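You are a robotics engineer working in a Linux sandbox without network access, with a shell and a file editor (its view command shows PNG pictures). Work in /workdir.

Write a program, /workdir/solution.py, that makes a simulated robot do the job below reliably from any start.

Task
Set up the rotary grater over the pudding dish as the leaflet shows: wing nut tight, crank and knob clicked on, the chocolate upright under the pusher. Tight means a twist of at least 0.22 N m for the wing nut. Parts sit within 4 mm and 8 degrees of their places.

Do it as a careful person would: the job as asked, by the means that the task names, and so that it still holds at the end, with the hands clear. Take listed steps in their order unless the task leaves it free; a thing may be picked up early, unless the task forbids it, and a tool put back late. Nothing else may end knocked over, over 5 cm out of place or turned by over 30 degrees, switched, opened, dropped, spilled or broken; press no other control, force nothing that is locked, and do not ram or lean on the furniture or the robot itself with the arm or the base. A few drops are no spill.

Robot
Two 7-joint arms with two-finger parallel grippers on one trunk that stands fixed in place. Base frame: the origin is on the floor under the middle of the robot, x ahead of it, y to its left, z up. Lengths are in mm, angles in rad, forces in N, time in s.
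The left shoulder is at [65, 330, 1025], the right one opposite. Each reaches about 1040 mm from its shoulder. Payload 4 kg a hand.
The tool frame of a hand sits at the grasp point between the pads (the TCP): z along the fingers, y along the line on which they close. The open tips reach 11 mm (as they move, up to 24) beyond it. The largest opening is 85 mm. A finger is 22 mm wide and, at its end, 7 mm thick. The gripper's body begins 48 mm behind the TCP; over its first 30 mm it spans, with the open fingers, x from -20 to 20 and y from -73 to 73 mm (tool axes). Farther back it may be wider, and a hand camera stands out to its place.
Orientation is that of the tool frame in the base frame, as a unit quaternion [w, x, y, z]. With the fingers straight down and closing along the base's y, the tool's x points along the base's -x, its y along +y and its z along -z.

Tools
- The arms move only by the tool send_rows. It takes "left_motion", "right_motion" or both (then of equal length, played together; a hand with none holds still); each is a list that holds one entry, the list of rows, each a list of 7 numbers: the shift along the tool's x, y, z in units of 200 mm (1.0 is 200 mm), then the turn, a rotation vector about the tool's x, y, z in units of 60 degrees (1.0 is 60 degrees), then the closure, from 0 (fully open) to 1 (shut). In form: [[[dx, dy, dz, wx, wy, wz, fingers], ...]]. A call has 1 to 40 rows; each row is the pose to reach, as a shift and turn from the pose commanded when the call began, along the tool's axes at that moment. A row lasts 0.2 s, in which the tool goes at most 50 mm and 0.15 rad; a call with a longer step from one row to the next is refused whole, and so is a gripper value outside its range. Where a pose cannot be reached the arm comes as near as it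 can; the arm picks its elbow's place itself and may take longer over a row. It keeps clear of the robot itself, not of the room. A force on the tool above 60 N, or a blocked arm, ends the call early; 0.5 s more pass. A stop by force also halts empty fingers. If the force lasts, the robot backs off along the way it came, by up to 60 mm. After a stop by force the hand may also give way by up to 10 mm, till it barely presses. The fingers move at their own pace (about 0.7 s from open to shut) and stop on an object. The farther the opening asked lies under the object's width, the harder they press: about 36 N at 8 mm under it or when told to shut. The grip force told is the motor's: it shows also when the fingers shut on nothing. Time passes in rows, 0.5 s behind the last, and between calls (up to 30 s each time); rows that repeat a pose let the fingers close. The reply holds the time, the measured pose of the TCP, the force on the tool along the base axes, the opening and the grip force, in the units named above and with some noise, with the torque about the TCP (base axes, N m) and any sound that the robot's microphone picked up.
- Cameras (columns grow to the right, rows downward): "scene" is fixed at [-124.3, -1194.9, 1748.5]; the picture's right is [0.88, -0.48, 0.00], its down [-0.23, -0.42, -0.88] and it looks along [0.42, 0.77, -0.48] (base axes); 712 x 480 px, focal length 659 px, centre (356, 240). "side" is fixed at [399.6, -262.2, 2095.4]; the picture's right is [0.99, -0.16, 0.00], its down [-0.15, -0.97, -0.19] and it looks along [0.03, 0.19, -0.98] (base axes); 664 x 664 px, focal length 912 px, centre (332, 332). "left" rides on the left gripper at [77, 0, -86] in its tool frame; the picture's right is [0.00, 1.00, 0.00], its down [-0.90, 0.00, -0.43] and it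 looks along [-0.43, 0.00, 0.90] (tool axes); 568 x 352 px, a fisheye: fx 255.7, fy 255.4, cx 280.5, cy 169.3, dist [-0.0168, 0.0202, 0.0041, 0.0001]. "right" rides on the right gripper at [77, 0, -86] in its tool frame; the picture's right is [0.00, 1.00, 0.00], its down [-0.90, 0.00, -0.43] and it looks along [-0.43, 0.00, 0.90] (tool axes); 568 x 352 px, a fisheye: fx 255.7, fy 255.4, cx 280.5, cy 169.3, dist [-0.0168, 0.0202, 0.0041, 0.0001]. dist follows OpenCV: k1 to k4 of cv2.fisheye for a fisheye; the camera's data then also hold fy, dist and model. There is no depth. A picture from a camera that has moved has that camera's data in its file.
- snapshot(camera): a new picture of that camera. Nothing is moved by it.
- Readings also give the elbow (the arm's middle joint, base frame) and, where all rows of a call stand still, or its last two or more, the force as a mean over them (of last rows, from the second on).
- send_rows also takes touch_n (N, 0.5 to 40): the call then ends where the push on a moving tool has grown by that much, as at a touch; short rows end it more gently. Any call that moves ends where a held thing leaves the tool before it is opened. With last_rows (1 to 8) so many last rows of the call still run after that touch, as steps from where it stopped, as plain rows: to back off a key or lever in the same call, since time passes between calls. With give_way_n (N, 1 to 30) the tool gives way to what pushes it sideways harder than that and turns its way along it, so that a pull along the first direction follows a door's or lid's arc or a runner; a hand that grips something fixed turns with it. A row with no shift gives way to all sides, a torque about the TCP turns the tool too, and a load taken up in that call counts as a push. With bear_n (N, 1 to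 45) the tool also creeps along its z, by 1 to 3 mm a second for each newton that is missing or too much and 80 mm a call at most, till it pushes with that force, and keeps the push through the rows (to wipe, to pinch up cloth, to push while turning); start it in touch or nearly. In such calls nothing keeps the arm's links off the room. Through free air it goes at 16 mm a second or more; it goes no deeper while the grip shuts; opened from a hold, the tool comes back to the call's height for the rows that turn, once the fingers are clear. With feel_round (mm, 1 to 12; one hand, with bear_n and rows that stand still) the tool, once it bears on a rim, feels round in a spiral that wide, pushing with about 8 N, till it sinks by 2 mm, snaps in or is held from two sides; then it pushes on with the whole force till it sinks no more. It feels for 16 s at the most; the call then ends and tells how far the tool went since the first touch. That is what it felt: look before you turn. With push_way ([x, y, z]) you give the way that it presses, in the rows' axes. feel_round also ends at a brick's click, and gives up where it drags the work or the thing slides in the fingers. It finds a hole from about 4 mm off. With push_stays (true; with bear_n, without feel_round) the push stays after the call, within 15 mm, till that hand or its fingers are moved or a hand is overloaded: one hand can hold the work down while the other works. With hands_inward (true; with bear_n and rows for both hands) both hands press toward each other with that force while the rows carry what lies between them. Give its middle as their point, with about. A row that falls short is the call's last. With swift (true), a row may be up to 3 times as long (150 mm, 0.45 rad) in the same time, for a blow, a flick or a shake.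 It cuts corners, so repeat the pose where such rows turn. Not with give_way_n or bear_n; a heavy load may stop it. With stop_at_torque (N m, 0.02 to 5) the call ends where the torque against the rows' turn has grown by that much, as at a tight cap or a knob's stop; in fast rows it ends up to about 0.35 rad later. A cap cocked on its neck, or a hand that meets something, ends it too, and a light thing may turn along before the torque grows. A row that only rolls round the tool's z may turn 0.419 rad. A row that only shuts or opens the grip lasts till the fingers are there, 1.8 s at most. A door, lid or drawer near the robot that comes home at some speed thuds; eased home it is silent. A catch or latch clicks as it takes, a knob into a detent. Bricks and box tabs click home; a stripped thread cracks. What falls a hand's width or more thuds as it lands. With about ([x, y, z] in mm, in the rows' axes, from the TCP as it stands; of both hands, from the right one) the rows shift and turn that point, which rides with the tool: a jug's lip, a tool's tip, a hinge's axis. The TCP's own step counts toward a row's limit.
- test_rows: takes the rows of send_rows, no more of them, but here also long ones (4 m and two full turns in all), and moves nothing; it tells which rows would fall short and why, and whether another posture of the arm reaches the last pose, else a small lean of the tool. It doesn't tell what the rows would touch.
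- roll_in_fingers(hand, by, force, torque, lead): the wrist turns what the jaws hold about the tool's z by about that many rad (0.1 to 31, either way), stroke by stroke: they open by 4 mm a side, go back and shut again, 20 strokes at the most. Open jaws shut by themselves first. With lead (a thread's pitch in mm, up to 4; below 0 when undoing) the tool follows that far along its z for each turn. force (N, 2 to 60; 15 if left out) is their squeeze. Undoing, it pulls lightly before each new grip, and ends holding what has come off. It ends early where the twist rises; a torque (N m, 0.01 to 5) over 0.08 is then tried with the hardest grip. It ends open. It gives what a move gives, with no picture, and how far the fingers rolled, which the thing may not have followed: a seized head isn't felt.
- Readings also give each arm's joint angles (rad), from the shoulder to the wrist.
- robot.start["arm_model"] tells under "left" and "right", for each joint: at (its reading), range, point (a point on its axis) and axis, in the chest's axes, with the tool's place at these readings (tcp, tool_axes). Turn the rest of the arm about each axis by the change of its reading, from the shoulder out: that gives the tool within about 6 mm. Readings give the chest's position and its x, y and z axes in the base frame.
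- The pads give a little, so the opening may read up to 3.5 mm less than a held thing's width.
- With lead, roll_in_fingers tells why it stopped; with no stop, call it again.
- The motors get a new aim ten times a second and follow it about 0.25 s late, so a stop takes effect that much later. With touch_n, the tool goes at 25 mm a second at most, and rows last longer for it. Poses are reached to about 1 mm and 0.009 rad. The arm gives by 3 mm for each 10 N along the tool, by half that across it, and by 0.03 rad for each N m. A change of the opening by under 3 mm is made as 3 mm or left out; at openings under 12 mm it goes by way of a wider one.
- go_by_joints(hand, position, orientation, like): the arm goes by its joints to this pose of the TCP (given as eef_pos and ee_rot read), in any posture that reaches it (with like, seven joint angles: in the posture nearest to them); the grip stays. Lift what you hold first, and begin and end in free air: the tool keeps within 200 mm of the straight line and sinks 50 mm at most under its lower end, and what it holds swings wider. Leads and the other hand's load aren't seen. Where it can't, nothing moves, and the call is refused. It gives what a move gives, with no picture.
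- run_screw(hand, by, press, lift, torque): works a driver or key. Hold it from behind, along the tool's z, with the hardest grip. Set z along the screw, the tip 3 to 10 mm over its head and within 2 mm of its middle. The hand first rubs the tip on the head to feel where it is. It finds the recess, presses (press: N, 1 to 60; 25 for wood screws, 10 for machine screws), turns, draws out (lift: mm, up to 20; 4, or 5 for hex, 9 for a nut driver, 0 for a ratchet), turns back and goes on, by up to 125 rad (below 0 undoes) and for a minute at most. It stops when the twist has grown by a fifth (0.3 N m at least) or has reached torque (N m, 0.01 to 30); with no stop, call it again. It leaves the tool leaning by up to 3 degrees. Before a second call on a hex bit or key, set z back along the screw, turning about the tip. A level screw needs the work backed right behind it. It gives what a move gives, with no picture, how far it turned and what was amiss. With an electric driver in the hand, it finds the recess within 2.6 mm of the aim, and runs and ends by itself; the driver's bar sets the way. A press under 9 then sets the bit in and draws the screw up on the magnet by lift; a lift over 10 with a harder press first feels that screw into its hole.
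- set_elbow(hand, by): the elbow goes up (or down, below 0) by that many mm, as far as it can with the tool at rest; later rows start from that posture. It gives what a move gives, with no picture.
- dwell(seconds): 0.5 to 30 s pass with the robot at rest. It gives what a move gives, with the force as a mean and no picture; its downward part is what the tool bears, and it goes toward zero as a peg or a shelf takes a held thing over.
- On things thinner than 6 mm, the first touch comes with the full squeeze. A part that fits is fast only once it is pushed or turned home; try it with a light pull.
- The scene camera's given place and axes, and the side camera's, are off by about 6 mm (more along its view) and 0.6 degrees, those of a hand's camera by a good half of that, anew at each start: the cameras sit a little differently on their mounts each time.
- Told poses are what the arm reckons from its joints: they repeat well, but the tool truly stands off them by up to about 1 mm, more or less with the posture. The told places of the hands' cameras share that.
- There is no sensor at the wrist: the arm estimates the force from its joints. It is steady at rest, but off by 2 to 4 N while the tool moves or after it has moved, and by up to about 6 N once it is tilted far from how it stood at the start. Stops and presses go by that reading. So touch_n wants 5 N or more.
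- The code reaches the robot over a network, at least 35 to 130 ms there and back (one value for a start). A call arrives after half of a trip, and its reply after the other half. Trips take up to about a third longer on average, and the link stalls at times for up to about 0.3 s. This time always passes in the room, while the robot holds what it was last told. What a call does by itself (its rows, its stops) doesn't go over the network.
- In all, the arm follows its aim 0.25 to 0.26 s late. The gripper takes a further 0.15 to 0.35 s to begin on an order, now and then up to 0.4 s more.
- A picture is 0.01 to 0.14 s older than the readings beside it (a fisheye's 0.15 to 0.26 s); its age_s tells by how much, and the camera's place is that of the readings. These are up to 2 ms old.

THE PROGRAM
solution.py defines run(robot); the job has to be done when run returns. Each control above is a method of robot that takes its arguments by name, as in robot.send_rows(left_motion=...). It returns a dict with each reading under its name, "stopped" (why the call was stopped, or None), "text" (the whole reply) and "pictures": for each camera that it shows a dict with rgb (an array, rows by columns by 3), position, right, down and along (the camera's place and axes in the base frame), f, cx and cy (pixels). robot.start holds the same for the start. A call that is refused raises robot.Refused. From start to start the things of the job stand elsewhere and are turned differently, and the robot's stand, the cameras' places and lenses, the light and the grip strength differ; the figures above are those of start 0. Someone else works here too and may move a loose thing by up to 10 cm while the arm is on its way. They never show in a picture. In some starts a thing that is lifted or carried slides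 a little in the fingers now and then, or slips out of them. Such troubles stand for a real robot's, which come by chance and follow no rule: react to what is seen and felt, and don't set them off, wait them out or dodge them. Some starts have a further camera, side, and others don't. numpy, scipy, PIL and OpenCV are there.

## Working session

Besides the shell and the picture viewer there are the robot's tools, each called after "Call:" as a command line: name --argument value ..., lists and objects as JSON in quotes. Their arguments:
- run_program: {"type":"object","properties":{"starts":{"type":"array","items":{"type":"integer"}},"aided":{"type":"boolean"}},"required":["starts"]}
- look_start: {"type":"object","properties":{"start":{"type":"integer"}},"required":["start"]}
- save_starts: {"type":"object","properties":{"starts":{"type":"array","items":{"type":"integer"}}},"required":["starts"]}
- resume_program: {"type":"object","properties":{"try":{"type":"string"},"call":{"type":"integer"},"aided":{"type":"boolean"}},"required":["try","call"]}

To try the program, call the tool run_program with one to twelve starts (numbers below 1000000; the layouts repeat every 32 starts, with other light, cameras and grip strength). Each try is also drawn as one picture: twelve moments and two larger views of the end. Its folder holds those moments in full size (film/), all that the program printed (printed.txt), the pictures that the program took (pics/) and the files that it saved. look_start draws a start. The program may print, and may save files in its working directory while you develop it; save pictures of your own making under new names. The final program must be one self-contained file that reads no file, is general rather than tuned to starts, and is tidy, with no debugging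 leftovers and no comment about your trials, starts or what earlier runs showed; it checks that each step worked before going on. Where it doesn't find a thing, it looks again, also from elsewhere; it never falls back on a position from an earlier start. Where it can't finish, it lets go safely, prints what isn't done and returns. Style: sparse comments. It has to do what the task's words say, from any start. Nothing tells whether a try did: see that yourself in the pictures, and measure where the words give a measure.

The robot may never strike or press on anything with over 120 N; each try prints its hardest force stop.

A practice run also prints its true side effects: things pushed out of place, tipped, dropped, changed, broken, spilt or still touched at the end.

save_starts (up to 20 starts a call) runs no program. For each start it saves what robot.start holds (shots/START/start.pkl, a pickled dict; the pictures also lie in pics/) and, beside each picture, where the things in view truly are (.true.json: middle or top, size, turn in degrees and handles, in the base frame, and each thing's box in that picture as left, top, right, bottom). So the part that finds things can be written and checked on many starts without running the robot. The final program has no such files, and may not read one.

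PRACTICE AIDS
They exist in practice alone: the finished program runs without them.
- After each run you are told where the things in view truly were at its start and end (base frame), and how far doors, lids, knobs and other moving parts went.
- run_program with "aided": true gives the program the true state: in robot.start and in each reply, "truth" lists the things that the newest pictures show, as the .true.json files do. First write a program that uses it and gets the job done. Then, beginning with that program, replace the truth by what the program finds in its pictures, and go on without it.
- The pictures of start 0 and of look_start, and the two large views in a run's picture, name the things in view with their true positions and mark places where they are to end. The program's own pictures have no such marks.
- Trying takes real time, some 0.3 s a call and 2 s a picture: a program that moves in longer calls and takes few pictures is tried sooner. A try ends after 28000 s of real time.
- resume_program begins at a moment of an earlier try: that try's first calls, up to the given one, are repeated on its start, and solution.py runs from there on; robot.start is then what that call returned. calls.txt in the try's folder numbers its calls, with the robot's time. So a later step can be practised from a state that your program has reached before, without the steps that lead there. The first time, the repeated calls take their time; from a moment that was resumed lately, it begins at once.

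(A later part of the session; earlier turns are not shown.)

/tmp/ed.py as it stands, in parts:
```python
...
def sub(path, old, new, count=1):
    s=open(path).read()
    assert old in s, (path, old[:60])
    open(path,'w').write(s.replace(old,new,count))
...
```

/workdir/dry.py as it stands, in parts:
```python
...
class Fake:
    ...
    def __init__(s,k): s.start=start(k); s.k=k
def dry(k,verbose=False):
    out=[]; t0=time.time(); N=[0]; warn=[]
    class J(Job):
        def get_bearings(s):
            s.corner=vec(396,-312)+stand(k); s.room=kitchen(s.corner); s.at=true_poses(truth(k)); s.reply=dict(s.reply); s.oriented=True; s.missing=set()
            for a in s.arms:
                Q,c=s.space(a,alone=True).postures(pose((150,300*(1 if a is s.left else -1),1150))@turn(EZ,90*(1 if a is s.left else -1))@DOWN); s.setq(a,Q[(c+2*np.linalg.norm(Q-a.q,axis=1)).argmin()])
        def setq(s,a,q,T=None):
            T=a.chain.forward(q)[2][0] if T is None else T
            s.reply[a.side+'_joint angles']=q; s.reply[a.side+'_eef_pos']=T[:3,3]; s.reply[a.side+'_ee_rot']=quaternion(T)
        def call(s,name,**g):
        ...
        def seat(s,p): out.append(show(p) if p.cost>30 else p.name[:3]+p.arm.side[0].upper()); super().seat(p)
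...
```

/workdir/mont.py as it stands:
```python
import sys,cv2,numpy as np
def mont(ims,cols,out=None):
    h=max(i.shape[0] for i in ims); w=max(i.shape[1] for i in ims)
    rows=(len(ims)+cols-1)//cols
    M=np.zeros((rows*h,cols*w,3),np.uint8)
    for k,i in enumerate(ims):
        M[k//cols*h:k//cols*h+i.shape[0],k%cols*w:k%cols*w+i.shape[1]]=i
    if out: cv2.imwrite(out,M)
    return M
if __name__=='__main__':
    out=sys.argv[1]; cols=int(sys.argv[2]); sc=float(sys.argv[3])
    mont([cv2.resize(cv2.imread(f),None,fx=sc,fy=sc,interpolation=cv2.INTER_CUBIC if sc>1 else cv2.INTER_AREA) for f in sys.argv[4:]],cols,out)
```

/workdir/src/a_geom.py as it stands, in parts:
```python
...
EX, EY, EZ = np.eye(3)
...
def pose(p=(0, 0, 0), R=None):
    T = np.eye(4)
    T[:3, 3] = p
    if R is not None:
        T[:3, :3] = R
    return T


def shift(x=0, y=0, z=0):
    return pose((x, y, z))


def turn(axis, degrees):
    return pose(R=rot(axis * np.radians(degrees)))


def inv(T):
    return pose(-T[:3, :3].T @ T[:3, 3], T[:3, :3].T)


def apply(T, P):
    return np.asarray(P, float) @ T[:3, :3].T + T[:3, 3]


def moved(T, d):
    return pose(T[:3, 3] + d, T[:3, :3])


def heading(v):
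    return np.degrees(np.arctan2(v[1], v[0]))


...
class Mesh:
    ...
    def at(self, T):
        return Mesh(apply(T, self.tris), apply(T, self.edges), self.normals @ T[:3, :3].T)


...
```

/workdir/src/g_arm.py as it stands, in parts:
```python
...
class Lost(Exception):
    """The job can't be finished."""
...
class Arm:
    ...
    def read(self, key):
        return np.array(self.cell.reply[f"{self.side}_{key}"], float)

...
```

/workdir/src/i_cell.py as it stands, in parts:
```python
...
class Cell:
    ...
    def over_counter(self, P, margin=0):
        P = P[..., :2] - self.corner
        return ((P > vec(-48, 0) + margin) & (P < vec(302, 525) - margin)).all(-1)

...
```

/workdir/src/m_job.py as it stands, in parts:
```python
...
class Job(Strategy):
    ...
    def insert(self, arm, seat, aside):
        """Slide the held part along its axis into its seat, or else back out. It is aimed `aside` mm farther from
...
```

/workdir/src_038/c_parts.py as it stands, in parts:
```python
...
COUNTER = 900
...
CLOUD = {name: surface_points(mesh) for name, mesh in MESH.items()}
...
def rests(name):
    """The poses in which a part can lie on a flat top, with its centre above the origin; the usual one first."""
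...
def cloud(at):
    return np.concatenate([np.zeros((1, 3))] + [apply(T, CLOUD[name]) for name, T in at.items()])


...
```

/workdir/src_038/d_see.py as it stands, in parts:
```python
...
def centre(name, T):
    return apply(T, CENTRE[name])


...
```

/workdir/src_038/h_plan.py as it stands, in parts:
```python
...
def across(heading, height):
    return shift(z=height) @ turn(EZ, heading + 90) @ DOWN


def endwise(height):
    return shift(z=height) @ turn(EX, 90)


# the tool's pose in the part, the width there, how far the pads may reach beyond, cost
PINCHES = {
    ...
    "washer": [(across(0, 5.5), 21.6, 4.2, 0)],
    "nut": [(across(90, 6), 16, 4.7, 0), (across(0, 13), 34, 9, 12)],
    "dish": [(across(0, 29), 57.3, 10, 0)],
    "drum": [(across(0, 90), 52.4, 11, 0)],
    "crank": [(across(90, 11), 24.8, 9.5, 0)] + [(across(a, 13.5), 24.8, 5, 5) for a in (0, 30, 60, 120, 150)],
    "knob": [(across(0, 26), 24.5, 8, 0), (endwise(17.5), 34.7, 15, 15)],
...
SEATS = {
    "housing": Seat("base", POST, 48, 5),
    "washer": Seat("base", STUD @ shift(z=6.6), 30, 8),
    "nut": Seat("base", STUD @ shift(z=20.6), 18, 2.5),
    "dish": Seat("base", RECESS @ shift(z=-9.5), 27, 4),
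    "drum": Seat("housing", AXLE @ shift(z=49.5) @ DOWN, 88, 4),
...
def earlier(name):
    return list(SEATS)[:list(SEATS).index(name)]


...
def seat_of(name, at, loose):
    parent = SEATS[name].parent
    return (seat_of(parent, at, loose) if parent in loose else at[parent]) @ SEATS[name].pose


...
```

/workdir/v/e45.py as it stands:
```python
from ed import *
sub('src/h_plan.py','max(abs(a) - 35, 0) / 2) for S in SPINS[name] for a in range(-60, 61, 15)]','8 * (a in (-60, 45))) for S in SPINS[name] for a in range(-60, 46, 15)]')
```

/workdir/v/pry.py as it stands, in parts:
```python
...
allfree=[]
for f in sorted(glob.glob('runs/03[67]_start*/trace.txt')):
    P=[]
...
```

View /tmp/a.png

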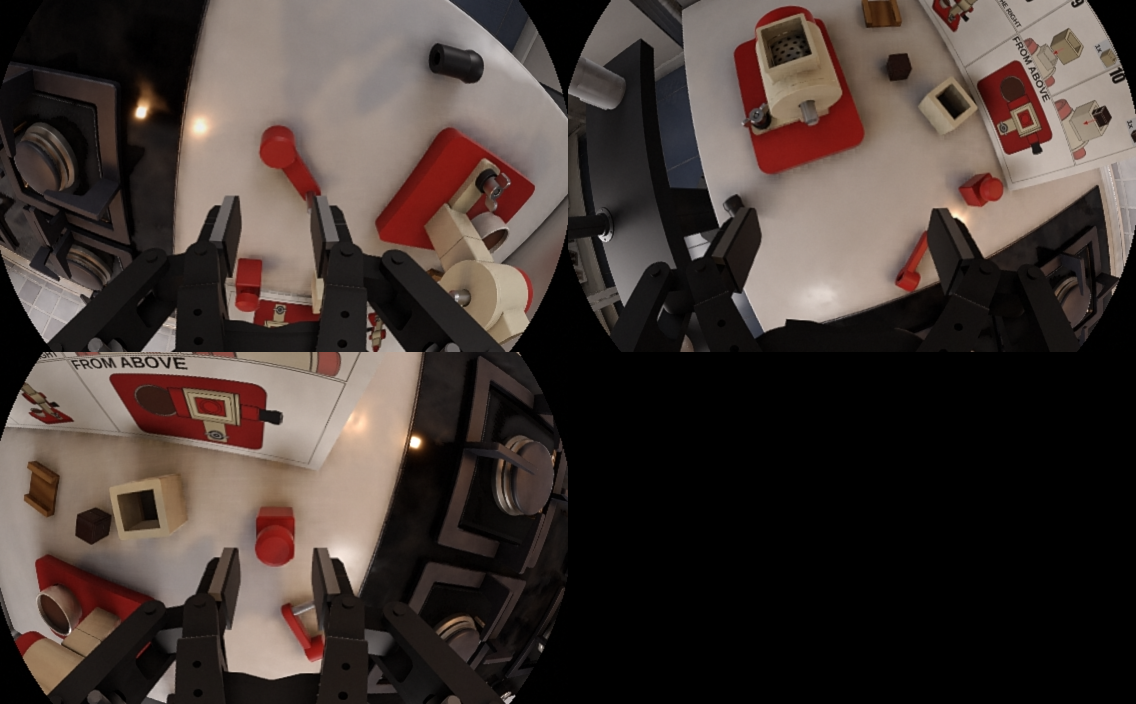

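```bash
cd /workdir && sed -n 30,80p dry.py | cut -c1-260; sed -n 40,75p dev.py | cut -c1-200; ./py -c "
from dev import *
for n in SEATS:
    print(n,[ (np.round(-r[2,:3],2).tolist(), round(centre(n,r)[2],1)) for r in rests(n)])"
```

```text
                        assert far<50 and tu<8.59,('row too long',far,tu)
                        if i%3 and i<len(rows[0])-1 or far+tu<1e-6 and gap(a.T,T)[0]<1e-3: continue
                        Q=a.chain.inverse(T,np.arange(-170,171,5)); Q=Q[a.chain.slack(Q)>0] if len(Q) else Q
                        d=np.linalg.norm(Q-a.q,axis=1) if len(Q) else np.array([9])
                        if d.min()>1.3: warn.append(f'jump{d.min():.1f}@{out[-1][:12] if out else ""}')
                        s.setq(a,Q[d.argmin()] if len(Q) else a.q,T)
                    s.reply[a.side+'_opening']=max(85*(1-a.closure),s.expect if a.closure>0.99 else 0)
                if len([1 for a in s.arms if a.side+'_motion' in g])==2: s.snapped=True
            for a in s.arms:
                if a.holds: s.at[a.holds]=a.T@a.held
            return s.reply
        def take(s,p): s.expect=p.width; super().take(p)
        def turn_base(s): s.expect=22; out.append('TURN'); super().turn_base()
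        def tighten(s):
            if os.environ.get("NUT"): raise Lost("stop")
            arm,tilt,q=s.nut_postures(); s.park(s.other(arm)); arm.open_to(46); s.travel(arm,wrench(s.at['base'],0,tilt)@shift(z=-45),q)
            for w in (0,30,58,30,0,-30,-58,-40): arm.go(wrench(s.at['base'],w,tilt))
            arm.go(arm.T@shift(z=-25)); s.withdraw(arm); s.tight=True; s.at['nut']=s.at['nut']@shift(z=-6); out.append(f'tight{arm.side[0].upper()}{tilt}')
        def locate(s,*a): return True
        def locate_assembly(s,*a): s.missing.discard('base')
        def locate_in_hand(s,*a): return 1
        def watch(s,*a): pass
        def locate_crank(s,*a): pass
        def confirm(s,*a): pass
        def check_landing(s,*a): pass
        def inspect(s,*a): return False
        def seat(s,p): out.append(show(p) if p.cost>30 else p.name[:3]+p.arm.side[0].upper()); super().seat(p)
        def set_down(s,p): out.append(f'**LAY {show(p)} up{p.goal.pose[2,:3].round(1)}**'); super().set_down(p)
        def recover(s): out.append('TROUBLE'); super().recover()
        def next_move(s,n):
            t=time.time(); r=super().next_move(n)
            if time.time()-t>25: out.append(f'({time.time()-t:.0f}s)')
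            return r
    Arm.look=lambda a:None
    j=J(Fake(k)); dry.job=j
    try: j.do()
    except Lost as e: out.append(f'LOST {e}')
    except Exception: out.append(traceback.format_exc()[-700:])
    print('==',k,f'{time.time()-t0:.0f}s',N[0],' | '.join(out),warn[:4],flush=True)
if __name__=='__main__':
    for k in map(int,sys.argv[1:]): dry(k)
            dx=-np.linalg.solve(H,J.T@(w*r)+off*10/prior**2)
        for k,d in zip(keys,dx): p[k]+=d
    setm(p)
    if not quiet: print('n',len(r),'med',np.median(abs(e)).round(2),{k:round(float(v),2) for k,v in p.items()})
    return p
def load(run,pref=''):
    run=str(run); d=glob.glob(f'/workdir/runs/{int(run.split(":")[0]):03d}_start{run.split(":")[1] if ":" in run else "*"}')[0]
    if glob.glob(d+'/shots.pkl'): S=pickle.load(open(d+'/shots.pkl','rb'))
    else:
        S=[]
        with open(d+'/log.pkl','rb') as f:
            while f.peek(1): S.append(pickle.load(f))
    def mk(s):
        c=s['cam']
        return View(s['pic'],s.get('mount'),apply(s[c],hand_screen(s['op'][c=='right'])) if c in('left','right') else None)
    return [(s,mk(s)) for s in S if s['tag'].startswith(pref)]
def start(s): return pickle.load(open(f'/workdir/shots/{s}/start.pkl','rb'))
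def truth(s):
    T={}
    for f in glob.glob(f'/workdir/shots/{s}/pics/*.true.json'):
        for t in json.load(open(f))['things']: T[t['name']]=t
    return T
def stand(s):
    T=truth(s)
    for n,c in (('small burner cap',(569,-452)),('fridge door',(311,531)),('oven mode dial',(335,-429)),('front left knob',(443,-524))):
        if n in T: return np.array(T[n]['centre'][:2])-c
    return {2:vec(50,50),25:vec(50,100)}[s]
def rectify(v,x0,x1,y0,y1,z=900,res=1.):
    X,Y=np.meshgrid(np.arange(x1,x0,-res),np.arange(y1,y0,-res),indexing='ij')
    P=np.stack([X,Y,0*X+z],-1); uv=v.project(P); ok=v.shows(uv,1)&(apply(inv(v.T),P)[...,2]>0)
    return (v.sample(v.rgb,uv)*ok[...,None])[...,::-1].astype(np.uint8).copy()
def wire(v,lines,sc=1.5):
    im=cv2.resize(np.ascontiguousarray(v.pic['rgb'][...,::-1]),None,fx=sc,fy=sc,interpolation=cv2.INTER_CUBIC); im=(255*(im/255.)**0.75).astype(np.uint8)
    for a,b in lines:
        P=np.linspace(a,b,40); ok=apply(inv(v.T),P)[:,2]>10
        if ok.sum()>1: cv2.polylines(im,[((v.project(P[ok])+0.5)*sc).astype(np.int32)],False,(0,255,0),1)
housing [([-0.0, -0.0, -1.0], np.float64(70.4)), ([-0.0, -0.91, 0.4], np.float64(36.2)), ([0.0, -0.0, 1.0], np.float64(59.3)), ([-0.0, 0.99, -0.14], np.float64(29.7)), ([-1.0, -0.0, -0.0], np.float64(31.5)), ([1.0, -0.0, -0.0], np.float64(29.7))]
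washer [([-0.0, -0.0, -1.0], np.float64(3.9)), ([0.99, 0.13, -0.0], np.float64(10.7))]
nut [([-0.0, -0.0, -1.0], np.float64(7.3)), ([0.61, -0.51, -0.61], np.float64(10.8)), ([-0.0, 0.76, 0.65], np.float64(8.7)), ([-0.61, -0.41, -0.68], np.float64(10.7)), ([-0.2, -0.98, -0.0], np.float64(7.8)), ([0.2, -0.98, -0.0], np.float64(7.8)), ([0.0, -0.0, 1.0], np.float64(11.4))]
dish [([-0.0, -0.0, -1.0], np.float64(19.6)), ([0.86, -0.46, -0.24], np.float64(27.1)), ([0.0, -0.0, 1.0], np.float64(17.0))]
drum [([1.0, -0.0, -0.0], np.float64(29.0)), ([-0.1, -0.99, -0.07], np.float64(24.8)), ([0.0, -0.0, 1.0], np.float64(35.5)), ([-0.0, -0.0, -1.0], np.float64(60.5))]
crank [([-0.0, -0.0, -1.0], np.float64(9.2)), ([0.99, -0.0, 0.16], np.float64(38.3)), ([-0.11, -0.43, 0.9], np.float64(16.8)), ([-0.17, 0.02, 0.99], np.float64(15.9)), ([-0.11, 0.43, 0.9], np.float64(16.8)), ([0.08, -1.0, -0.0], np.float64(10.7)), ([0.08, 1.0, -0.0], np.float64(10.5))]
knob [([-0.0, -0.0, -1.0], np.float64(17.4)), ([-0.99, -0.13, -0.06], np.float64(11.4)), ([-0.0, -0.0, 1.0], np.float64(17.3))]
hopper [([-0.0, -0.0, -1.0], np.float64(20.5)), ([-1.0, -0.0, -0.0], np.float64(23.6)), ([-0.0, 1.0, -0.0], np.float64(21.0)), ([0.0, -0.0, 1.0], np.float64(19.8))]
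chocolate [([-0.0, -0.0, -1.0], np.float64(15.0)), ([-0.0, 1.0, -0.0], np.float64(11.2))]
pusher [([-0.0, -0.0, -1.0], np.float64(27.2)), ([1.0, -0.0, -0.0], np.float64(15.6)), ([-0.0, 1.0, -0.0], np.float64(13.1)), ([0.0, -0.0, 1.0], np.float64(28.8))]
```

```bash
cd /workdir && cat > stress.py <<'EOF'
# stress.py NAME RESTS(comma|all) N [SEED0] : the part has fallen at random; can the job go on?
src=open('/workdir/dry.py').read()
src=src[:src.index("if __name__")]
src=src.replace("def dry(k,verbose=False):","def dry(k,setup,name):")
src=src.replace("s.oriented=True; s.missing=set()","s.oriented=True; s.missing=set(); out.append(setup(s))")
src=src.replace("super().seat(p)","super().seat(p); stop(s)")
src=src.replace("    class J(Job):","    def stop(s):\n        if name not in s.loose: raise Lost('ok')\n    class J(Job):")
src=src.replace("out.append(f'LOST {e}')","out.append('OK' if str(e)=='ok' else f'LOST {e}')")
exec(src)
GOOD=[k for k in range(32) if k not in (23,26,31)]
def mount_before(s,name):
    for n in earlier(name):
        s.at[n]=seat_of(n,s.at,s.loose); s.loose.discard(n)
        if n=='chocolate': s.at[n]=moved(s.at[n],-27.3*EZ)
        if n=='nut': s.at[n]=moved(s.at[n],-6*EZ); s.tight=True
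def case(name,r,seed):
    rng=np.random.default_rng([seed,r,len(name)]); k=int(rng.choice(GOOD))
    def setup(s):
        mount_before(s,name); c=centre(name,s.at[name]); B=s.at['base'][:3,3]
        others=cKDTree(cloud({n:T for n,T in s.at.items() if n!=name}))
        for _ in range(1000):
            p=c+(B-c)*rng.random()**2+rng.normal(size=3)*45; p[2]=COUNTER
            T=pose(p)@turn(EZ,rng.random()*360)@rests(name)[r]
            P=apply(T,CLOUD[name])
            if others.query(P)[0].min()>2.5 and s.over_counter(P,0).all() and not (np.abs(apply(inv(s.at['base']),P)[:,:2])<(90,62)).all(1).any(): break
        s.at[name]=T
        return f'{name} r{r} s{seed} at {(p[:2]-s.corner).round()} gap {others.query(P)[0].min():.0f}'
    dry(k,setup,name)
if __name__=='__main__':
    for name in sys.argv[1].split(','):
        R=range(len(rests(name))) if sys.argv[2]=='all' else map(int,sys.argv[2].split(','))
        s0=int(sys.argv[4]) if len(sys.argv)>4 else 0
        for r in R:
            for seed in range(s0,s0+int(sys.argv[3])): case(name,r,seed)
EOF
export OMP_NUM_THREADS=1 OPENBLAS_NUM_THREADS=1
(timeout 560 ./py stress.py crank 5,6 8 > /tmp/s1.txt 2>&1 &) ; timeout 560 ./py stress.py crank 2,3,4 5 > /tmp/s2.txt 2>&1; cat /tmp/s1.txt /tmp/s2.txt | sed -E 's/\*\*//g; s/LAY/L/g; s/ lean / /g' | cut -c1-230
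```

```text
== 7 9s 54 crank r5 s0 at [ 41. 130.] gap 8 | L crank r c59 w25 30/60 up[0. 0. 1.] | craR | OK []
== 8 11s 53 crank r5 s1 at [ 51. 109.] gap 4 | L crank r c68 w25 40/50u up[0. 0. 1.] | craR | OK []
== 1 13s 85 crank r5 s2 at [128.  36.] gap 98 | L hopper r c30 w42 60/60 up[0. 0. 1.] | L crank l c58 w25 40/50u up[0. 0. 1.] | craR | OK []
== 2 41s 147 crank r5 s3 at [204. 120.] gap 19 | L pusher r c19 w26 10/10 up[0. 0. 1.] | L hopper r c9 w47 20/20 up[0. 0. 1.] | L crank r c85 w25 21/21 up[-0.1  1.   0. ] | L pusher r c15 w26 20/20 up[0. 0. 1.] | L crank r c56 w25
== 5 16s 75 crank r5 s4 at [137. 176.] gap 17 | L hopper l c8 w42 0/0 up[0. 0. 1.] | L crank r c53 w25 30/60 up[0. 0. 1.] | craR | OK []
== 10 36s 129 crank r5 s5 at [243.  97.] gap 44 | L pusher r c17 w31 10/10 up[0. 0. 1.] | L hopper r c10 w42 30/30 up[0. 0. 1.] | L crank l c83 w25 21/21 up[-0.1  1.   0. ] | L crank r c57 w25 30/60 up[0. 0. 1.] | craR | OK []
== 17 20s 82 crank r5 s6 at [157. 170.] gap 5 | L pusher r c13 w31 0/0 up[0. 0. 1.] | L crank r c57 w25 40/50 up[0. 0. 1.] | craR | OK []
== 3 15s 78 crank r5 s7 at [168. 138.] gap 6 | L hopper r c8 w42 10/10 up[0. 0. 1.] | L crank l c54 w25 30/60 up[0. 0. 1.] | craR | OK []
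== 3 7s 58 crank r6 s0 at [143. 140.] gap 12 | L crank r c56 w25 40/50u up[0. 0. 1.] | craR | OK []
== 7 47s 70 crank r6 s1 at [104. 118.] gap 28 | L knob r c10 w24 6/10 up[-0.1 -1.   0.1] | L chocolate l c14 w22 10/10 up[0. 0. 1.] | L hopper l c9 w47 30/30 up[0. 0. 1.] | LOST there is no way to take the crank []
== 25 36s 134 crank r6 s2 at [241.  75.] gap 62 | L pusher r c11 w31 0/0 up[0. 0. 1.] | L chocolate r c12 w22 0/0 up[0. 0. 1.] | L hopper l c9 w47 0/0 up[0. 0. 1.] | L crank l c80 w25 21/21 up[-0.1 -1.   0. ] | L crank r c62 w25 3
== 14 23s 49 crank r6 s3 at [123. 116.] gap 39 | L knob r c42 w24 44/44 up[0.1 1.  0.1] | L hopper r c14 w42 0/0 up[0. 0. 1.] | LOST there is no way to take the crank []
== 25 4s 51 crank r6 s4 at [216. 121.] gap 17 | L crank r c53 w25 40/50u up[0. 0. 1.] | craR | OK []
== 19 19s 27 crank r6 s5 at [116.  31.] gap 73 | L knob r c18 w24 4/8 up[0.1 1.  0.1] | LOST there is no way to take the crank []
== 19 20s 26 crank r6 s6 at [108. 111.] gap 4 | L knob l c23 w24 6/10 up[ 0.1 -1.   0.1] | LOST there is no way to take the crank []
== 7 45s 89 crank r6 s7 at [139. 135.] gap 15 | L hopper r c7 w42 0/0 up[0. 0. 1.] | L chocolate l c15 w22 10/10 up[0. 0. 1.] | L knob r c10 w24 6/10 up[ 0.1 -1.   0.1] | L pusher r c16 w31 20/20 up[0. 0. 1.] | LOST there is no wa
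== 14 116s 187 crank r2 s0 at [110.  81.] gap 59 | L knob r c42 w24 44/44 up[0.1 1.  0.1] | L hopper r c14 w42 0/0 up[0. 0. 1.] | L crank r c86 w25 18/18 up[ 0.1  0.4 -0.9] | L knob r c17 w24 18/18 up[-0.1 -1.   0.1] | L crank r c
== 5 42s 122 crank r2 s1 at [234.  24.] gap 62 | L hopper r c7 w47 0/0 up[0. 0. 1.] | L knob r c16 w24 4/8 up[-0.1  1.   0.1] | L crank r c93 w25 18/14u up[ 0.2 -0.  -1. ] | L crank l c37 w25 20/71 up[-1.   0.  -0.2] | craR | OK [
== 10 37s 45 crank r2 s2 at [220. 140.] gap 11 | L hopper r c8 w42 10/10 up[0. 0. 1.] | L pusher r c20 w26 20/20 up[0. 0. 1.] | LOST there is no way to take the crank []
== 12 22s 24 crank r2 s3 at [159. 126.] gap 32 | L hopper r c11 w42 10/10 up[0. 0. 1.] | LOST there is no way to take the crank []
== 28 113s 170 crank r2 s4 at [ 25. 115.] gap 52 | L pusher l c47 w26 40/40 up[0. 0. 1.] | L hopper r c9 w42 10/10 up[0. 0. 1.] | L knob r c8 w24 6/10 up[-0.1 -1.   0.1] | L crank r c90 w25 18/18 up[ 0.1  0.4 -0.9] | L crank r c85
== 9 130s 174 crank r3 s0 at [174. 121.] gap 14 | L pusher r c12 w31 0/0 up[0. 0. 1.] | L knob r c31 w24 50/37 up[-0.1 -1.   0.1] | (28s) | L crank r c82 w25 20/20 up[ 0.2 -0.  -1. ] | L pusher r c14 w26 0/0 up[0. 0. 1.] | L crank
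== 30 22s 57 crank r3 s1 at [167.  78.] gap 60 | L crank l c68 w25 19/72 up[-1.   0.  -0.2] | craR | OK []
== 30 4s 54 crank r3 s2 at [171.  31.] gap 82 | L crank l c40 w25 20/71 up[-1.   0.  -0.2] | craR | OK []
```

```bash
cd /workdir && ./py - <<'EOF'
import sys; sys.path.insert(0,'/workdir')
from ed import *
sub('src/h_plan.py','''    "crank": [(across(90, 11), 24.8, 9.5, 0)] + [''','''    "crank": [(across(90, 11), 24.8, 9.5, 0), (endwise(9.9), 19.8, 8, 10)] + [''')
EOF
head -12 dev.py | cut -c1-150; export OMP_NUM_THREADS=1 OPENBLAS_NUM_THREADS=1
(timeout 570 ./py stress.py crank 6 8 > /tmp/s1.txt 2>&1 &) ; timeout 570 ./py stress.py washer,nut,chocolate,knob all 2 > /tmp/s2.txt 2>&1; cat > v/sv.sh <<'EOF'
#!/bin/bash
cat "$@" | sed -E 's/\*\*//g; s/LAY ([a-z]{3})[a-z]* ([lr]) c([0-9]+) w[0-9]+ lean ([0-9]+\/[0-9]+)u? up\[[^]]*\]/\1\2\3:\4/g; s/ \[\]$//; s/ \| / /g; s/\[ +/[/; s/ +/ /g; s/^== //' | cut -c1-200
EOF
chmod +x v/sv.sh; v/sv.sh /tmp/s1.txt /tmp/s2.txt
```

```text
import glob,pickle,json,sys
for f in sorted(glob.glob('/workdir/src/[a-z]_*.py')): exec(compile(open(f).read(),f,'exec'))
from mont import mont
np.set_printoptions(precision=2,suppress=True,linewidth=160)
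def step6(d): return pose(d[:3],rot(np.asarray(d[3:])/57.3))
def overlay(v,items,c=None,w=120,out=360,gam=0.7,screens=()):
    if c is None: c=v.project(apply(items[0][1],(items[0][0].tris.reshape(-1,3).min(0)+items[0][0].tris.reshape(-1,3).max(0))/2))
    sc=out/w
    M=np.array([[sc,0,out/2-sc*c[0]],[0,sc,out/2-sc*c[1]]])
    im=cv2.warpAffine(np.ascontiguousarray(v.pic['rgb'][...,::-1]),M,(out,out),flags=cv2.INTER_CUBIC)
    im=(255*(im/255.)**gam).astype(np.uint8)
    for m,T in items:
3 9s 58 crank r6 s0 at [143. 140.] gap 12 crar56:40/50 craR OK
7 109s 153 crank r6 s1 at [104. 118.] gap 28 (30s) knor10:6/10 chol14:10/10 hopl9:30/30 (30s) crar84:15/15 cral47:5/80 craR OK
25 9s 56 crank r6 s2 at [241. 75.] gap 62 crar47:5/80 craR OK
14 14s 93 crank r6 s3 at [123. 116.] gap 39 knor42:44/44 cral49:25/60 craR OK
25 5s 51 crank r6 s4 at [216. 121.] gap 17 crar53:40/50 craR OK
19 36s 111 crank r6 s5 at [116. 31.] gap 73 knor18:4/8 cral124:55/55 crar58:40/50 craR OK
19 12s 59 crank r6 s6 at [108. 111.] gap 4 crar55:5/80 craR OK
15 4s 19 washer r0 s0 at [-1. 261.] gap 29 wasL OK
27 4s 20 washer r0 s1 at [-21. 293.] gap 26 wasR OK
11 5s 25 washer r1 s0 at [210. 345.] gap 8 washer l c35 w22 lean 31/60 OK
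22 4s 25 washer r1 s1 at [12. 132.] gap 17 washer l c31 w22 lean 21/70 OK
21 4s 23 nut r0 s0 at [3. 376.] gap 23 nutL OK
30 3s 19 nut r0 s1 at [-24. 234.] gap 50 nutL OK
3 13s 40 nut r1 s0 at [101. 163.] gap 18 crar22:0/0 hopr10:10/10 LOST there is no way to take the nut
29 3s 20 nut r1 s1 at [-6. 108.] gap 62 nutR OK
6 55s 63 nut r2 s0 at [160. 385.] gap 10 pusl13:0/0 drul35:18/11 disl25:30/30 LOST there is no way to take the nut
29 3s 0 nut r2 s1 at [74. 150.] gap 5 LOST there is no way to take the nut
20 3s 28 nut r3 s0 at [164. 121.] gap 49 nutR OK
12 6s 21 nut r3 s1 at [11. 337.] gap 14 nut l c53 w16 lean 24/40 OK
22 2s 0 nut r4 s0 at [44. 398.] gap 12 LOST there is no way to take the nut
12 6s 43 nut r4 s1 at [199. 266.] gap 16 pusl11:0/0 drul47:20/31 LOST there is no way to take the nut
0 10s 69 nut r5 s0 at [57. 72.] gap 3 hopr6:0/0 chol13:0/0 pusr11:20/20 LOST there is no way to take the nut
19 3s 0 nut r5 s1 at [-2. 287.] gap 31 LOST there is no way to take the nut
13 20s 43 nut r6 s0 at [156. 477.] gap 47 disr24:30/30 drul25:0/10 LOST there is no way to take the nut
0 22s 20 nut r6 s1 at [14. 265.] gap 3 chol14:0/0 LOST there is no way to take the nut
18 1s 20 chocolate r0 s0 at [252. 171.] gap 80 choR OK
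20 2s 22 chocolate r0 s1 at [129. 129.] gap 23 choR OK
0 1s 19 chocolate r1 s0 at [-8. 281.] gap 30 choR OK
29 1s 23 chocolate r1 s1 at [173. 480.] gap 113 choR OK
7 3s 35 knob r0 s0 at [169. 135.] gap 21 knoR OK
5 2s 30 knob r0 s1 at [141. 76.] gap 28 knoR OK
5 3s 27 knob r1 s0 at [145. 78.] gap 16 knoR OK
28 9s 58 knob r1 s1 at [-6. 213.] gap 45 pusl46:40/40 knoR OK
13 11s 57 knob r2 s0 at [88. 137.] gap 38 knor45:30/64 knoR OK
14 48s 66 knob r2 s1 at [192. 268.] gap 28 (43s) knor102:30/64 knoL OK
```

```bash
cd /workdir && ./py - <<'EOF'
import sys; sys.path.insert(0,'/workdir')
from ed import *
sub('src/h_plan.py','''# the tool's pose in the part, the width there''','''def wing_tips(rest):
    """The pinch on the wing nut when it has fallen over."""
    x, y, z = apply(rest, (0, 0, 12))
    return inv(rest) @ shift(x, y) @ across(heading(rest[:3, 0]), z), 34, z - 1.3, 15


# the tool's pose in the part, the width there''')
sub('src/h_plan.py','''(across(0, 13), 34, 9, 12)],''','''(across(0, 13), 34, 9, 12)] + [wing_tips(T) for T in rests("nut")[1:] if abs(T[2, 0]) < 0.3],''')
EOF
export OMP_NUM_THREADS=1 OPENBLAS_NUM_THREADS=1
(timeout 570 ./py stress.py nut 1,2,4,5,6 4 > /tmp/s1.txt 2>&1 &) ; timeout 570 ./py stress.py pusher,hopper,dish all 2 > /tmp/s2.txt 2>&1; v/sv.sh /tmp/s1.txt /tmp/s2.txt
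```

```text
3 5s 21 nut r1 s0 at [101. 163.] gap 18 nut l c38 w34 lean 30/40 OK
29 3s 20 nut r1 s1 at [-6. 108.] gap 62 nutR OK
29 3s 21 nut r1 s2 at [137. 92.] gap 14 nut r c34 w16 lean 31/40 OK
17 8s 23 nut r1 s3 at [172. 12.] gap 72 pusr13:0/0 LOST there is no way to take the nut
6 71s 63 nut r2 s0 at [160. 385.] gap 10 pusl13:0/0 drul35:18/11 disl25:30/30 LOST there is no way to take the nut
29 13s 47 nut r2 s1 at [74. 150.] gap 5 nutr69:14/30 nut r c36 w34 lean 10/80 OK
15 14s 51 nut r2 s2 at [230. 165.] gap 20 nutr70:0/41 nut r c31 w34 lean 10/80 OK
22 6s 40 nut r2 s3 at [-13. 418.] gap 58 nutr53:40/11 nut r c32 w34 lean 20/70 OK
22 7s 0 nut r4 s0 at [44. 398.] gap 12 LOST there is no way to take the nut
== 7 148s 179 crank r6 s7 at [139. 135.] gap 15 hopr7:0/0 chol15:10/10 kno
15 1s 21 pusher r0 s0 at [83. 49.] gap 93 pusR OK
27 3s 23 pusher r0 s1 at [1. 228.] gap 22 pusL OK
11 1s 21 pusher r1 s0 at [181. 118.] gap 56 pusR OK
22 1s 20 pusher r1 s1 at [128. 69.] gap 84 pusR OK
15 11s 0 pusher r2 s0 at [101. 137.] gap 20 LOST there is no way to take the pusher
6 2s 25 pusher r2 s1 at [9. 303.] gap 32 pusR OK
3 6s 48 pusher r3 s0 at [276. 96.] gap 170 pusr44:50/40 pusR OK
3 7s 54 pusher r3 s1 at [226. 88.] gap 134 pusr40:60/30 pusL OK
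15 1s 22 hopper r0 s0 at [176. 153.] gap 4 hopR OK
27 6s 45 hopper r0 s1 at [202. 205.] gap 11 hopr44:0/0 hopL OK
11 2s 22 hopper r1 s0 at [110. 90.] gap 21 hopR OK
22 3s 22 hopper r1 s1 at [72. 109.] gap 48 hopR OK
15 9s 54 hopper r2 s0 at [200. 248.] gap 16 hopr35:0/0 hopL OK
6 7s 0 hopper r2 s1 at [248. 228.] gap 26 LOST there is no way to take the hopper
3 11s 51 hopper r3 s0 at [203. 197.] gap 52 hopr43:30/60 hopL OK
3 3s 47 hopper r3 s1 at [213. 181.] gap 71 hopr43:40/50 hopR OK
7 6s 22 dish r0 s0 at [270. 471.] gap 43 disL OK
5 7s 25 dish r0 s1 at [259. 430.] gap 7 disL OK
5 14s 45 dish r1 s0 at [181. 374.] gap 19 disl40:29/50 disL OK
28 15s 64 dish r1 s1 at [194. 404.] gap 10 pusl47:40/40 disl34:14/70 disL OK
13 8s 49 dish r2 s0 at [221. 480.] gap 36 drur46:40/44 chol16:10/10 LOST there is no way to take the dish
14 16s 48 dish r2 s1 at [158. 455.] gap 46 knor43:44/44 drur30:30/34 LOST there is no way to take the dish
```

```bash
cd /workdir && for f in runs/03[1-8]_start*/trace.txt; do grep -n "slipped out" $f | grep '!!' | awk -v f=$f '{print f, $0}' | sed -E 's/runs\///; s/\/trace.txt//; s/ +/ /g' | cut -c1-130 | awk '!s[$3]++'; done; grep -l "slipped" runs/0*/printed.txt | wc -l; grep -h "slipped" runs/03[1-9]*/printed.txt | sort | uniq -c; ls -d runs/03[1-9]* | wc -l
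```

```text
031_start11 61:[56 138s] !! insert Trouble('the housing has slipped out of the fingers')
032_start11 349:[297 781s] !! take Trouble('the crank has slipped out of the fingers')
035_start15 486:[398 890s] !! seat Trouble('the hopper has slipped out of the fingers')
035_start16 103:[89 261s] !! seat Trouble('the washer has slipped out of the fingers')
035_start16 135:[112 298s] !! seat Trouble('the washer has slipped out of the fingers')
035_start16 402:[335 751s] !! set_down Trouble('the crank has slipped out of the fingers')
035_start7 369:[316 737s] !! take Trouble('the crank has slipped out of the fingers')
035_start8 254:[222 578s] !! take Trouble('the dish has slipped out of the fingers')
036_start35 365:[299 1380s] !! seat Trouble('the crank has slipped out of the fingers')
036_start60 547:[451 1873s] !! seat Trouble('the crank has slipped out of the fingers')
036_start60 684:[549 2219s] !! set_down Trouble('the hopper has slipped out of the fingers')
037_start36 398:[326 717s] !! take Trouble('the crank has slipped out of the fingers')
037_start39 545:[439 871s] !! seat Trouble('the knob has slipped out of the fingers')
038_start44 450:[363 865s] !! seat Trouble('the crank has slipped out of the fingers')
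038_start44 867:[687 1492s] !! seat Trouble('the pusher has slipped out of the fingers')
038_start46 110:[97 289s] !! seat Trouble('the housing has slipped out of the fingers')
038_start48 421:[347 917s] !! take Trouble('the crank has slipped out of the fingers')
15
      9 trying again: the crank has slipped out of the fingers
      1 trying again: the dish has slipped out of the fingers
      2 trying again: the hopper has slipped out of the fingers
      2 trying again: the housing has slipped out of the fingers
      1 trying again: the knob has slipped out of the fingers
      2 trying again: the pusher has slipped out of the fingers
      2 trying again: the washer has slipped out of the fingers
86
```

```bash
cd /workdir && sed -n 40,140p dev_tail.py | cut -c1-220
```

```text
def _mid(name):
    P = MESH[name].tris.reshape(-1, 3); return (P.min(0) + P.max(0)) / 2
def _err(job, name):
    t = getattr(job.robot, 'truth', {}).get(name)
    return '' if t is None or name not in job.at else f"err {apply(job.at[name], _mid(name)) - t['centre']} tilt {t.get('tilt')} yaw {t.get('yaw')}"
def _show(x):
    if isinstance(x, Plan):
        E = x.goal.pose @ inv(x.held)
        return f'<{x.name} {x.arm.side} c{x.cost:.0f} w{x.width:.0f} lean {lean(x.pick):.0f}/{lean(E):.0f} cam {E[2,0]:.1f} n{len(x.poses)} to {x.goal.pose[:3,3]}>'
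    if isinstance(x, Arm): return x.side
    if isinstance(x, Match): return f'M({x.share:.2f},{x.length})'
    if isinstance(x, (str, bool, float, np.floating)): return f'{x:.2f}' if isinstance(x, (float, np.floating)) else str(x)
    if isinstance(x, tuple): return ' '.join(map(_show, x))
    return ''
def _wrap(cls, name, tag=False, quiet=False):
    f = getattr(cls, name)
    @functools.wraps(f)
    def g(self, *a, **k):
        if tag: _TAG[0] = name + '_' + next((x.name if isinstance(x, Plan) else x for x in a if isinstance(x, (Plan, str))), '')
        if not quiet: log(name, *map(_show, a))
        _TROUBLES[0] += name == 'recover' and _TAG[0] != 'finish'
        if name == 'finish': _TAG[0] = 'finish'
        if name in ('set_down', 'find_missing', 'turn_base'): _EV.append(name + (':' + a[0].name if a else ''))
        if name == 'step':
            with open('steps.pkl', 'ab') as o: pickle.dump(_state(self), o)
        _DEPTH[0] += 1; before = dict(self.at); _BEST[0] = Match(None, 0, 0)
        try: r = f(self, *a, **k)
        except Exception as e:
            _DEPTH[0] -= 1
            if not hasattr(e, 'told'): log('!!', name, repr(e)[:200]); e.told = 1
            raise
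        _DEPTH[0] -= 1
        if name == 'locate_crank': log(name, _show(r), 'swing', round(np.degrees(np.arcsin(self.at['crank'][2, 1])), 1), _err(self, 'crank'))
        elif name == 'locate_chocolate':
            t = self.robot.truth; log(name, _show(r), 'true', (vec(*t['chocolate']['centre']) - t['hopper']['centre']) @ self.at['housing'][:3, :3] if 'chocolate' in t and 'hopper' in t else ''); _EV.append(f'choc{r:.1f}
            if FORCE and self.landings == 0: return 9
        elif name == 'watch':
            if self.missing: log('watch missing', self.missing)
        elif name == 'shut_in':
            if r: log('shut_in', a[0])
        elif name.startswith('locate') or name == 'sits':
            n = a[1] if name == 'locate' else 'base' if name == 'locate_assembly' else a[1].holds if name == 'locate_in_hand' else 'nut' if name == 'locate_wings' else a[0]
            T = _BEST[0].pose if name == 'sits' and _BEST[0].pose is not None and n != 'chocolate' else self.at[n]
            log(name, n, _show(_BEST[0]), _show(r), 'moved', centre(n, T) - centre(n, before[n]), f'{apart(n, T, before[n])[1]:.1f}deg', _err(self, n))
        elif name == 'recognise':
            for n in self.at:
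                if n not in before or before[n] is not self.at[n]: log('   found', n, centre(n, self.at[n]), self.at[n][2, :3], _err(self, n))
            log('   missing', self.missing)
        elif _show(r) and name != 'step': log(name, '->', _show(r))
        return r
    setattr(cls, name, g)
_EV = []; _LAST = [None]; _BEST = [Match(None, 0, 0)]
_fit0 = fit
def fit(*a, **k):
    _LAST[0] = _fit0(*a, **k); _BEST[0] = max(_BEST[0], _LAST[0], key=share); return _LAST[0]
for _n in ('step', 'next_move', 'lay_anew', 'insert', 'click_on', 'let_go', 'recover', 'back_drum', 'recognise', 'nut_postures', 'make_way', 'clear_round', 'finish'):
    if hasattr(Job, _n): _wrap(Job, _n)
for _n in ('take', 'set_down', 'seat', 'tighten', 'aim', 'find_missing', 'get_bearings', 'turn_base', 'inspect', 'confirm'):
    if hasattr(Job, _n): _wrap(Job, _n, True, _n == 'confirm')
for _n in ('locate', 'locate_assembly', 'locate_in_hand', 'sits', 'locate_crank', 'locate_wings', 'locate_chocolate', 'watch', 'shut_in'): _wrap(Job, _n, quiet=True)
_rel0 = Wrench.release
def _rel(self):
    r = _rel0(self); log('   strain', round(r, 2), 'idle', round(self.idle, 2)); return r
Wrench.release = _rel
_tighten0 = Job.tighten
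def _tighten(self):
    _tighten0(self); _EV.append(f'turns{self.screwed/360:.2f}')
    if STOP == 'tighten': raise _Cap()
Job.tighten = _tighten
STOP = None
_init0 = Job.__init__
def _init(self, robot):
    _init0(self, robot); _JOB.append(self)
Job.__init__ = _init
_run0 = run
RESUME = FORCE = UNTIGHT = None
def run(robot):
    if RESUME:
        import glob
        d = glob.glob(f'/workdir/runs/{RESUME[0]}')[0]; S = []
        with open(d + '/steps.pkl', 'rb') as f:
            while f.peek(1): S.append(pickle.load(f))
        st = [s for s in S if s['n'] == RESUME[1]][-1]; _N[0] = st['n']
        robot.start.setdefault('arm_model', pickle.load(open('/workdir/shots/0/start.pkl', 'rb'))['arm_model'])
        def bearings(job):
            job.at, job.loose, job.missing, job.corner, job.tight, job.detours = (st[k] for k in ('at', 'loose', 'missing', 'corner', 'tight', 'moves'))
            job.tight = job.tight and not UNTIGHT; job.oriented = True; job.room = kitchen(job.corner); job.screwed = st.get('screwed', 0)
            for a in job.arms: a.mount, a.closure, a.holds, a.held, a.width = st['arms'][a.side]
        Job.get_bearings = bearings
    try: _run0(_Robot(robot))
    except _Cap: log('CAP'); print('CAP')
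    except Exception:
        log(traceback.format_exc()); print(traceback.format_exc()[-300:])
    try:
        j = _JOB[0]; print('summary', ' '.join(_EV))
    except Exception: pass
    log('END', _JOB[0].reply['clock'], 'loose', _JOB[0].loose); print('calls', _N[0], 'real', round(time.time() - _T0), 'loose', _JOB[0].loose)
```

```bash
cd /workdir && for x in 032_start11:297 035_start15:398 035_start16:89 035_start16:112 035_start16:335 035_start7:316 035_start8:222 036_start35:299 036_start60:451 036_start60:549 037_start36:326 037_start39:439 038_start44:363 038_start44:687 038_start46:97 038_start48:347; do r=${x%:*}; n=${x#*:}; echo "== $x: $(awk -v n=$n '{k=substr($1,2)+0} k<=n && /(take|set_down|seat) </ {l=$0} END{print l}' runs/$r/trace.txt | grep -o '<.*' | cut -c1-50) | $(awk -v n=$n '{k=substr($1,2)+0} k==n && / \. /' runs/$r/trace.txt | sed -E 's/ +/ /g' | grep -oE '(send|go_b) [lr] \[[^]]*\]' | head -1) | $(awk -v n=$n '{k=substr($1,2)+0} k>n && / found /' runs/$r/trace.txt | head -1 | sed -E 's/ +/ /g; s/^[^f]*found//' | cut -c1-90)"; done
```

```text
== 032_start11:297: <crank right c26 w25 lean 20/80 cam 0.5 n7 to [ 49 | send r [ 624.7 -199.1 959.7] |  crank [ 605.3 -198. 909.2] [0. 0. 1.] err [0.4 0.6 0. ] tilt 0 yaw -170.0
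== 035_start15:398: <hopper right c6 w42 lean 0/0 cam 0.0 n8 to [ 511. | go_b r [ 551.7 -170.4 1038.5] |  hopper [ 555.5 -155.9 920.6] [0. 0. 1.] err [-0.5 1.1 0.2] tilt 0 yaw -141.0
== 035_start16:89: <washer right c20 w22 lean 50/50 cam 0.8 n6 to [43 | go_b r [427.3 206.8 964.7] |  washer [434. 210.7 903.9] [0. 0. 1.] err [-0. -0.3 -0.1] tilt 0 yaw 136.0
== 035_start16:112: <washer right c19 w22 lean 40/40 cam 0.6 n6 to [43 | go_b r [428.9 204.9 967.1] |  washer [428.5 214.4 903.9] [-0. 0. 1.] err [ 0.5 -0.6 -0.1] tilt 0 yaw 161.0
== 035_start16:335: <crank right c58 w25 lean 30/30 cam 0.5 n9 to [379 | go_b r [666.2 -77.7 988.4] |  crank [641.7 -62.5 909.2] [ 0. -0. 1.] err [0.8 0.9 0. ] tilt 0 yaw 174.0
== 035_start7:316: <crank right c23 w25 lean 20/80 cam 0.5 n6 to [ 55 | send r [559.5 -92.1 959.8] |  crank [ 546.3 -100.3 909.2] [0. 0. 1.] err [-0.5 -0.6 -0. ] tilt 0 yaw -126.0
== 035_start8:222: <dish left c12 w57 lean 30/30 cam 0.5 n7 to [567.5 | send l [611.4 143.2 967.3] |  dish [614.2 145.7 919.6] [-0. -0. 1.] err [ 0.2 -0.3 -0.7] tilt 0 yaw -145.0
== 036_start35:299: <crank right c22 w25 lean 10/81 cam 0.9 n6 to [ 52 | go_b r [ 603.1 -108. 959.7] |  crank [ 617.1 -121.5 909.2] [0. 0. 1.] err [ 0.4 -0.4 -0. ] tilt 0 yaw -101.0
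== 036_start60:451: <crank right c22 w25 lean 10/81 cam 0.9 n7 to [ 57 | go_b r [515. -92.1 990.6] |  crank [518.4 -68.4 909.1] [0. 0. 1.] err [ 1.4 0.5 -0. ] tilt 0 yaw -132.0
== 036_start60:549: <hopper right c6 w42 lean 10/10 cam 0.2 n5 to [ 45 | go_b r [580.1 -92.8 981.4] |  hopper [580.7 -89.5 920.6] [-0. 0. 1.] err [0.7 0.5 0.2] tilt 0 yaw 73.0
== 037_start36:326: <crank right c21 w25 lean 10/81 cam 0.9 n7 to [ 58 | send r [ 684.5 -202. 959.6] |  crank [ 697.6 -204.4 909.2] [0. 0. 1.] err [ 0.3 -1.8 0. ] tilt 0 yaw -52.0
== 037_start39:439: <knob right c15 w24 lean 18/20 cam 0.3 n6 to [556. | go_b r [ 537.1 -159. 971. ] |  knob [ 526.7 -163.2 911.4] [1. 0.1 0.1] err [-0.3 -0.2 -0.6] tilt 86 yaw 89.0
== 038_start44:363: <crank right c23 w25 lean 20/80 cam 0.5 n6 to [ 46 | go_b r [505.6 -52.1 975.6] |  crank [540.7 -50.5 909.2] [0. 0. 1.] err [-5.6 -2.3 4. ] tilt 89 yaw -72.0
== 038_start44:687: <pusher left c8 w26 lean 10/10 cam 0.2 n6 to [ 459 | go_b l [ 622.6 106.4 1021.6] |  pusher [658.1 85.5 915.5] [-1. 0. 0.] err [ 0.7 0.9 -0.5] tilt 90 yaw -48.0
== 038_start46:97: <housing left c17 w35 lean 20/20 cam 0.3 n10 to [5 | go_b l [ 544.9 -4.2 1106.3] | 
== 038_start48:347: <crank right c59 w25 lean 30/30 cam 0.5 n9 to [379 | send r [665.4 -77. 952.9] |  crank [651.8 -66.8 909.2] [ 0. -0. 1.] err [-0.1 1. -0. ] tilt 0 yaw 168.0
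```

```bash
cd /workdir && cat v/ch.py | head -30; cat exp_drop.py | head -50; grep -h "locate_chocolate" runs/03[5-8]*/trace.txt | wc -l
```

```text
from dev import *
for d in sorted(glob.glob('runs/03[0-9]_start*')):
    key=f"{int(d[5:8])}:{d.split('start')[1]}"
    if len(sys.argv)>1 and key.split(':')[0] not in sys.argv[1:]: continue
    try: S=load(key)
    except Exception: continue
    out=[]
    for s,v in S:
        if not s['truth']: continue
        T={t['name']:t for t in s['truth']}
        if 'chocolate chunk' in T and 'grater hopper' in T and 'chocolate' not in s['state']['loose']:
            c,h=T['chocolate chunk'],T['grater hopper']; R=s['state']['at']['housing'][:3,:3]
            p=T.get('grater pusher',{}); dr=T.get('grater drum',{})
            out.append(f"{s['tag'][-12:]} {(vec(*c['centre'])-h['centre'])@R} t{c.get('tilt')} y{wrap(c.get('yaw')-h.get('yaw'),90):.0f} pusher t{p.get('tilt')} z{p.get('centre',[0]*3)[2]} drum {dr.get('tilt')} {dr.get('yaw')} {dr.get('size')}")
    if out: print(key,out[0],'\n     ',out[-1])
print(c,dr,h)

VARIANTS = [('x', 0, 10, 0), ('x', 30, 10, 0), ('y', 0, 10, 0), ('x', 0, 5, 0), ('x', 0, 10, 1), ('y', 0, 5, 0), ('x', 30, 5, 0)]
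REPEATS = 11
def _do(job):
    job.step() if not job.oriented else None
    plan = job.seat_plan('chocolate'); arm = plan.arm
    job.fetch(plan)
    seat = job.aim(plan, inv(seat_of('chocolate', job.at, job.loose)) @ plan.goal.pose)
    job.insert(arm, seat, 0); arm.holds = None
    H = job.at['housing']; job.at['chocolate'] = H @ shift(z=112.7)
    arm.open_to(40); arm.slide(30 * EZ)
    def true():
        T = {t['name']: t for t in job.reply['truth']}
        c = T['chocolate chunk']; return vec(*c['centre']), c['tilt'], c['yaw']
    job.robot.snapshot(camera=arm.side)
    Tt = job.robot.truth
    def grip(way, tilt, depth):
        opts = []
        for h in ((90, 270) if way == 'y' else (0, 180)):
            T = H @ shift(z=112.7) @ pinch(across(h, 30 - depth / 2), tilt, 22.4, depth / 2)
            Q, c = job.space(arm).postures(moved(T, 30 * EZ), 14)
            if len(Q): opts.append((c.min() + np.linalg.norm(Q - arm.q, axis=1).min(), T))
        return min(opts, key=lambda o: o[0])[1]
    def goto(T):
        if gap(arm.T, T)[1] > 40: job.travel(arm, T)
        else: arm.go(T)
    centre0 = None
    for rep in range(REPEATS):
        for way, tilt, depth, quick in VARIANTS:
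            other = grip('y' if way == 'x' else 'x', 0, 10)
            goto(moved(other, 25 * EZ)); arm.go(other, step=10); arm.open_to(0); arm.open_to(40); arm.slide(25 * EZ)
            T = grip(way, tilt, depth)
            goto(moved(T, 25 * EZ)); arm.go(T, step=10); arm.open_to(0); w = arm.opening
            arm.go(moved(T, (17.3 + depth) * EZ), step=10, rest=2)
            a = true()
            for wider in (10,) if quick else (3.5, 10): arm.open_to(w + wider)
            arm.open_to(40)
            b = true()
            print('D', way, tilt, depth, quick, 'w', w, 'from', a[0], a[1], 'moved', ((b[0] - a[0]) @ H[:3, :3]).round(), 'tilt', b[1], 'yaw', round(wrap(b[2] - a[2], 90)), file=_LOG, flush=True)
Job.do = _do
46
```

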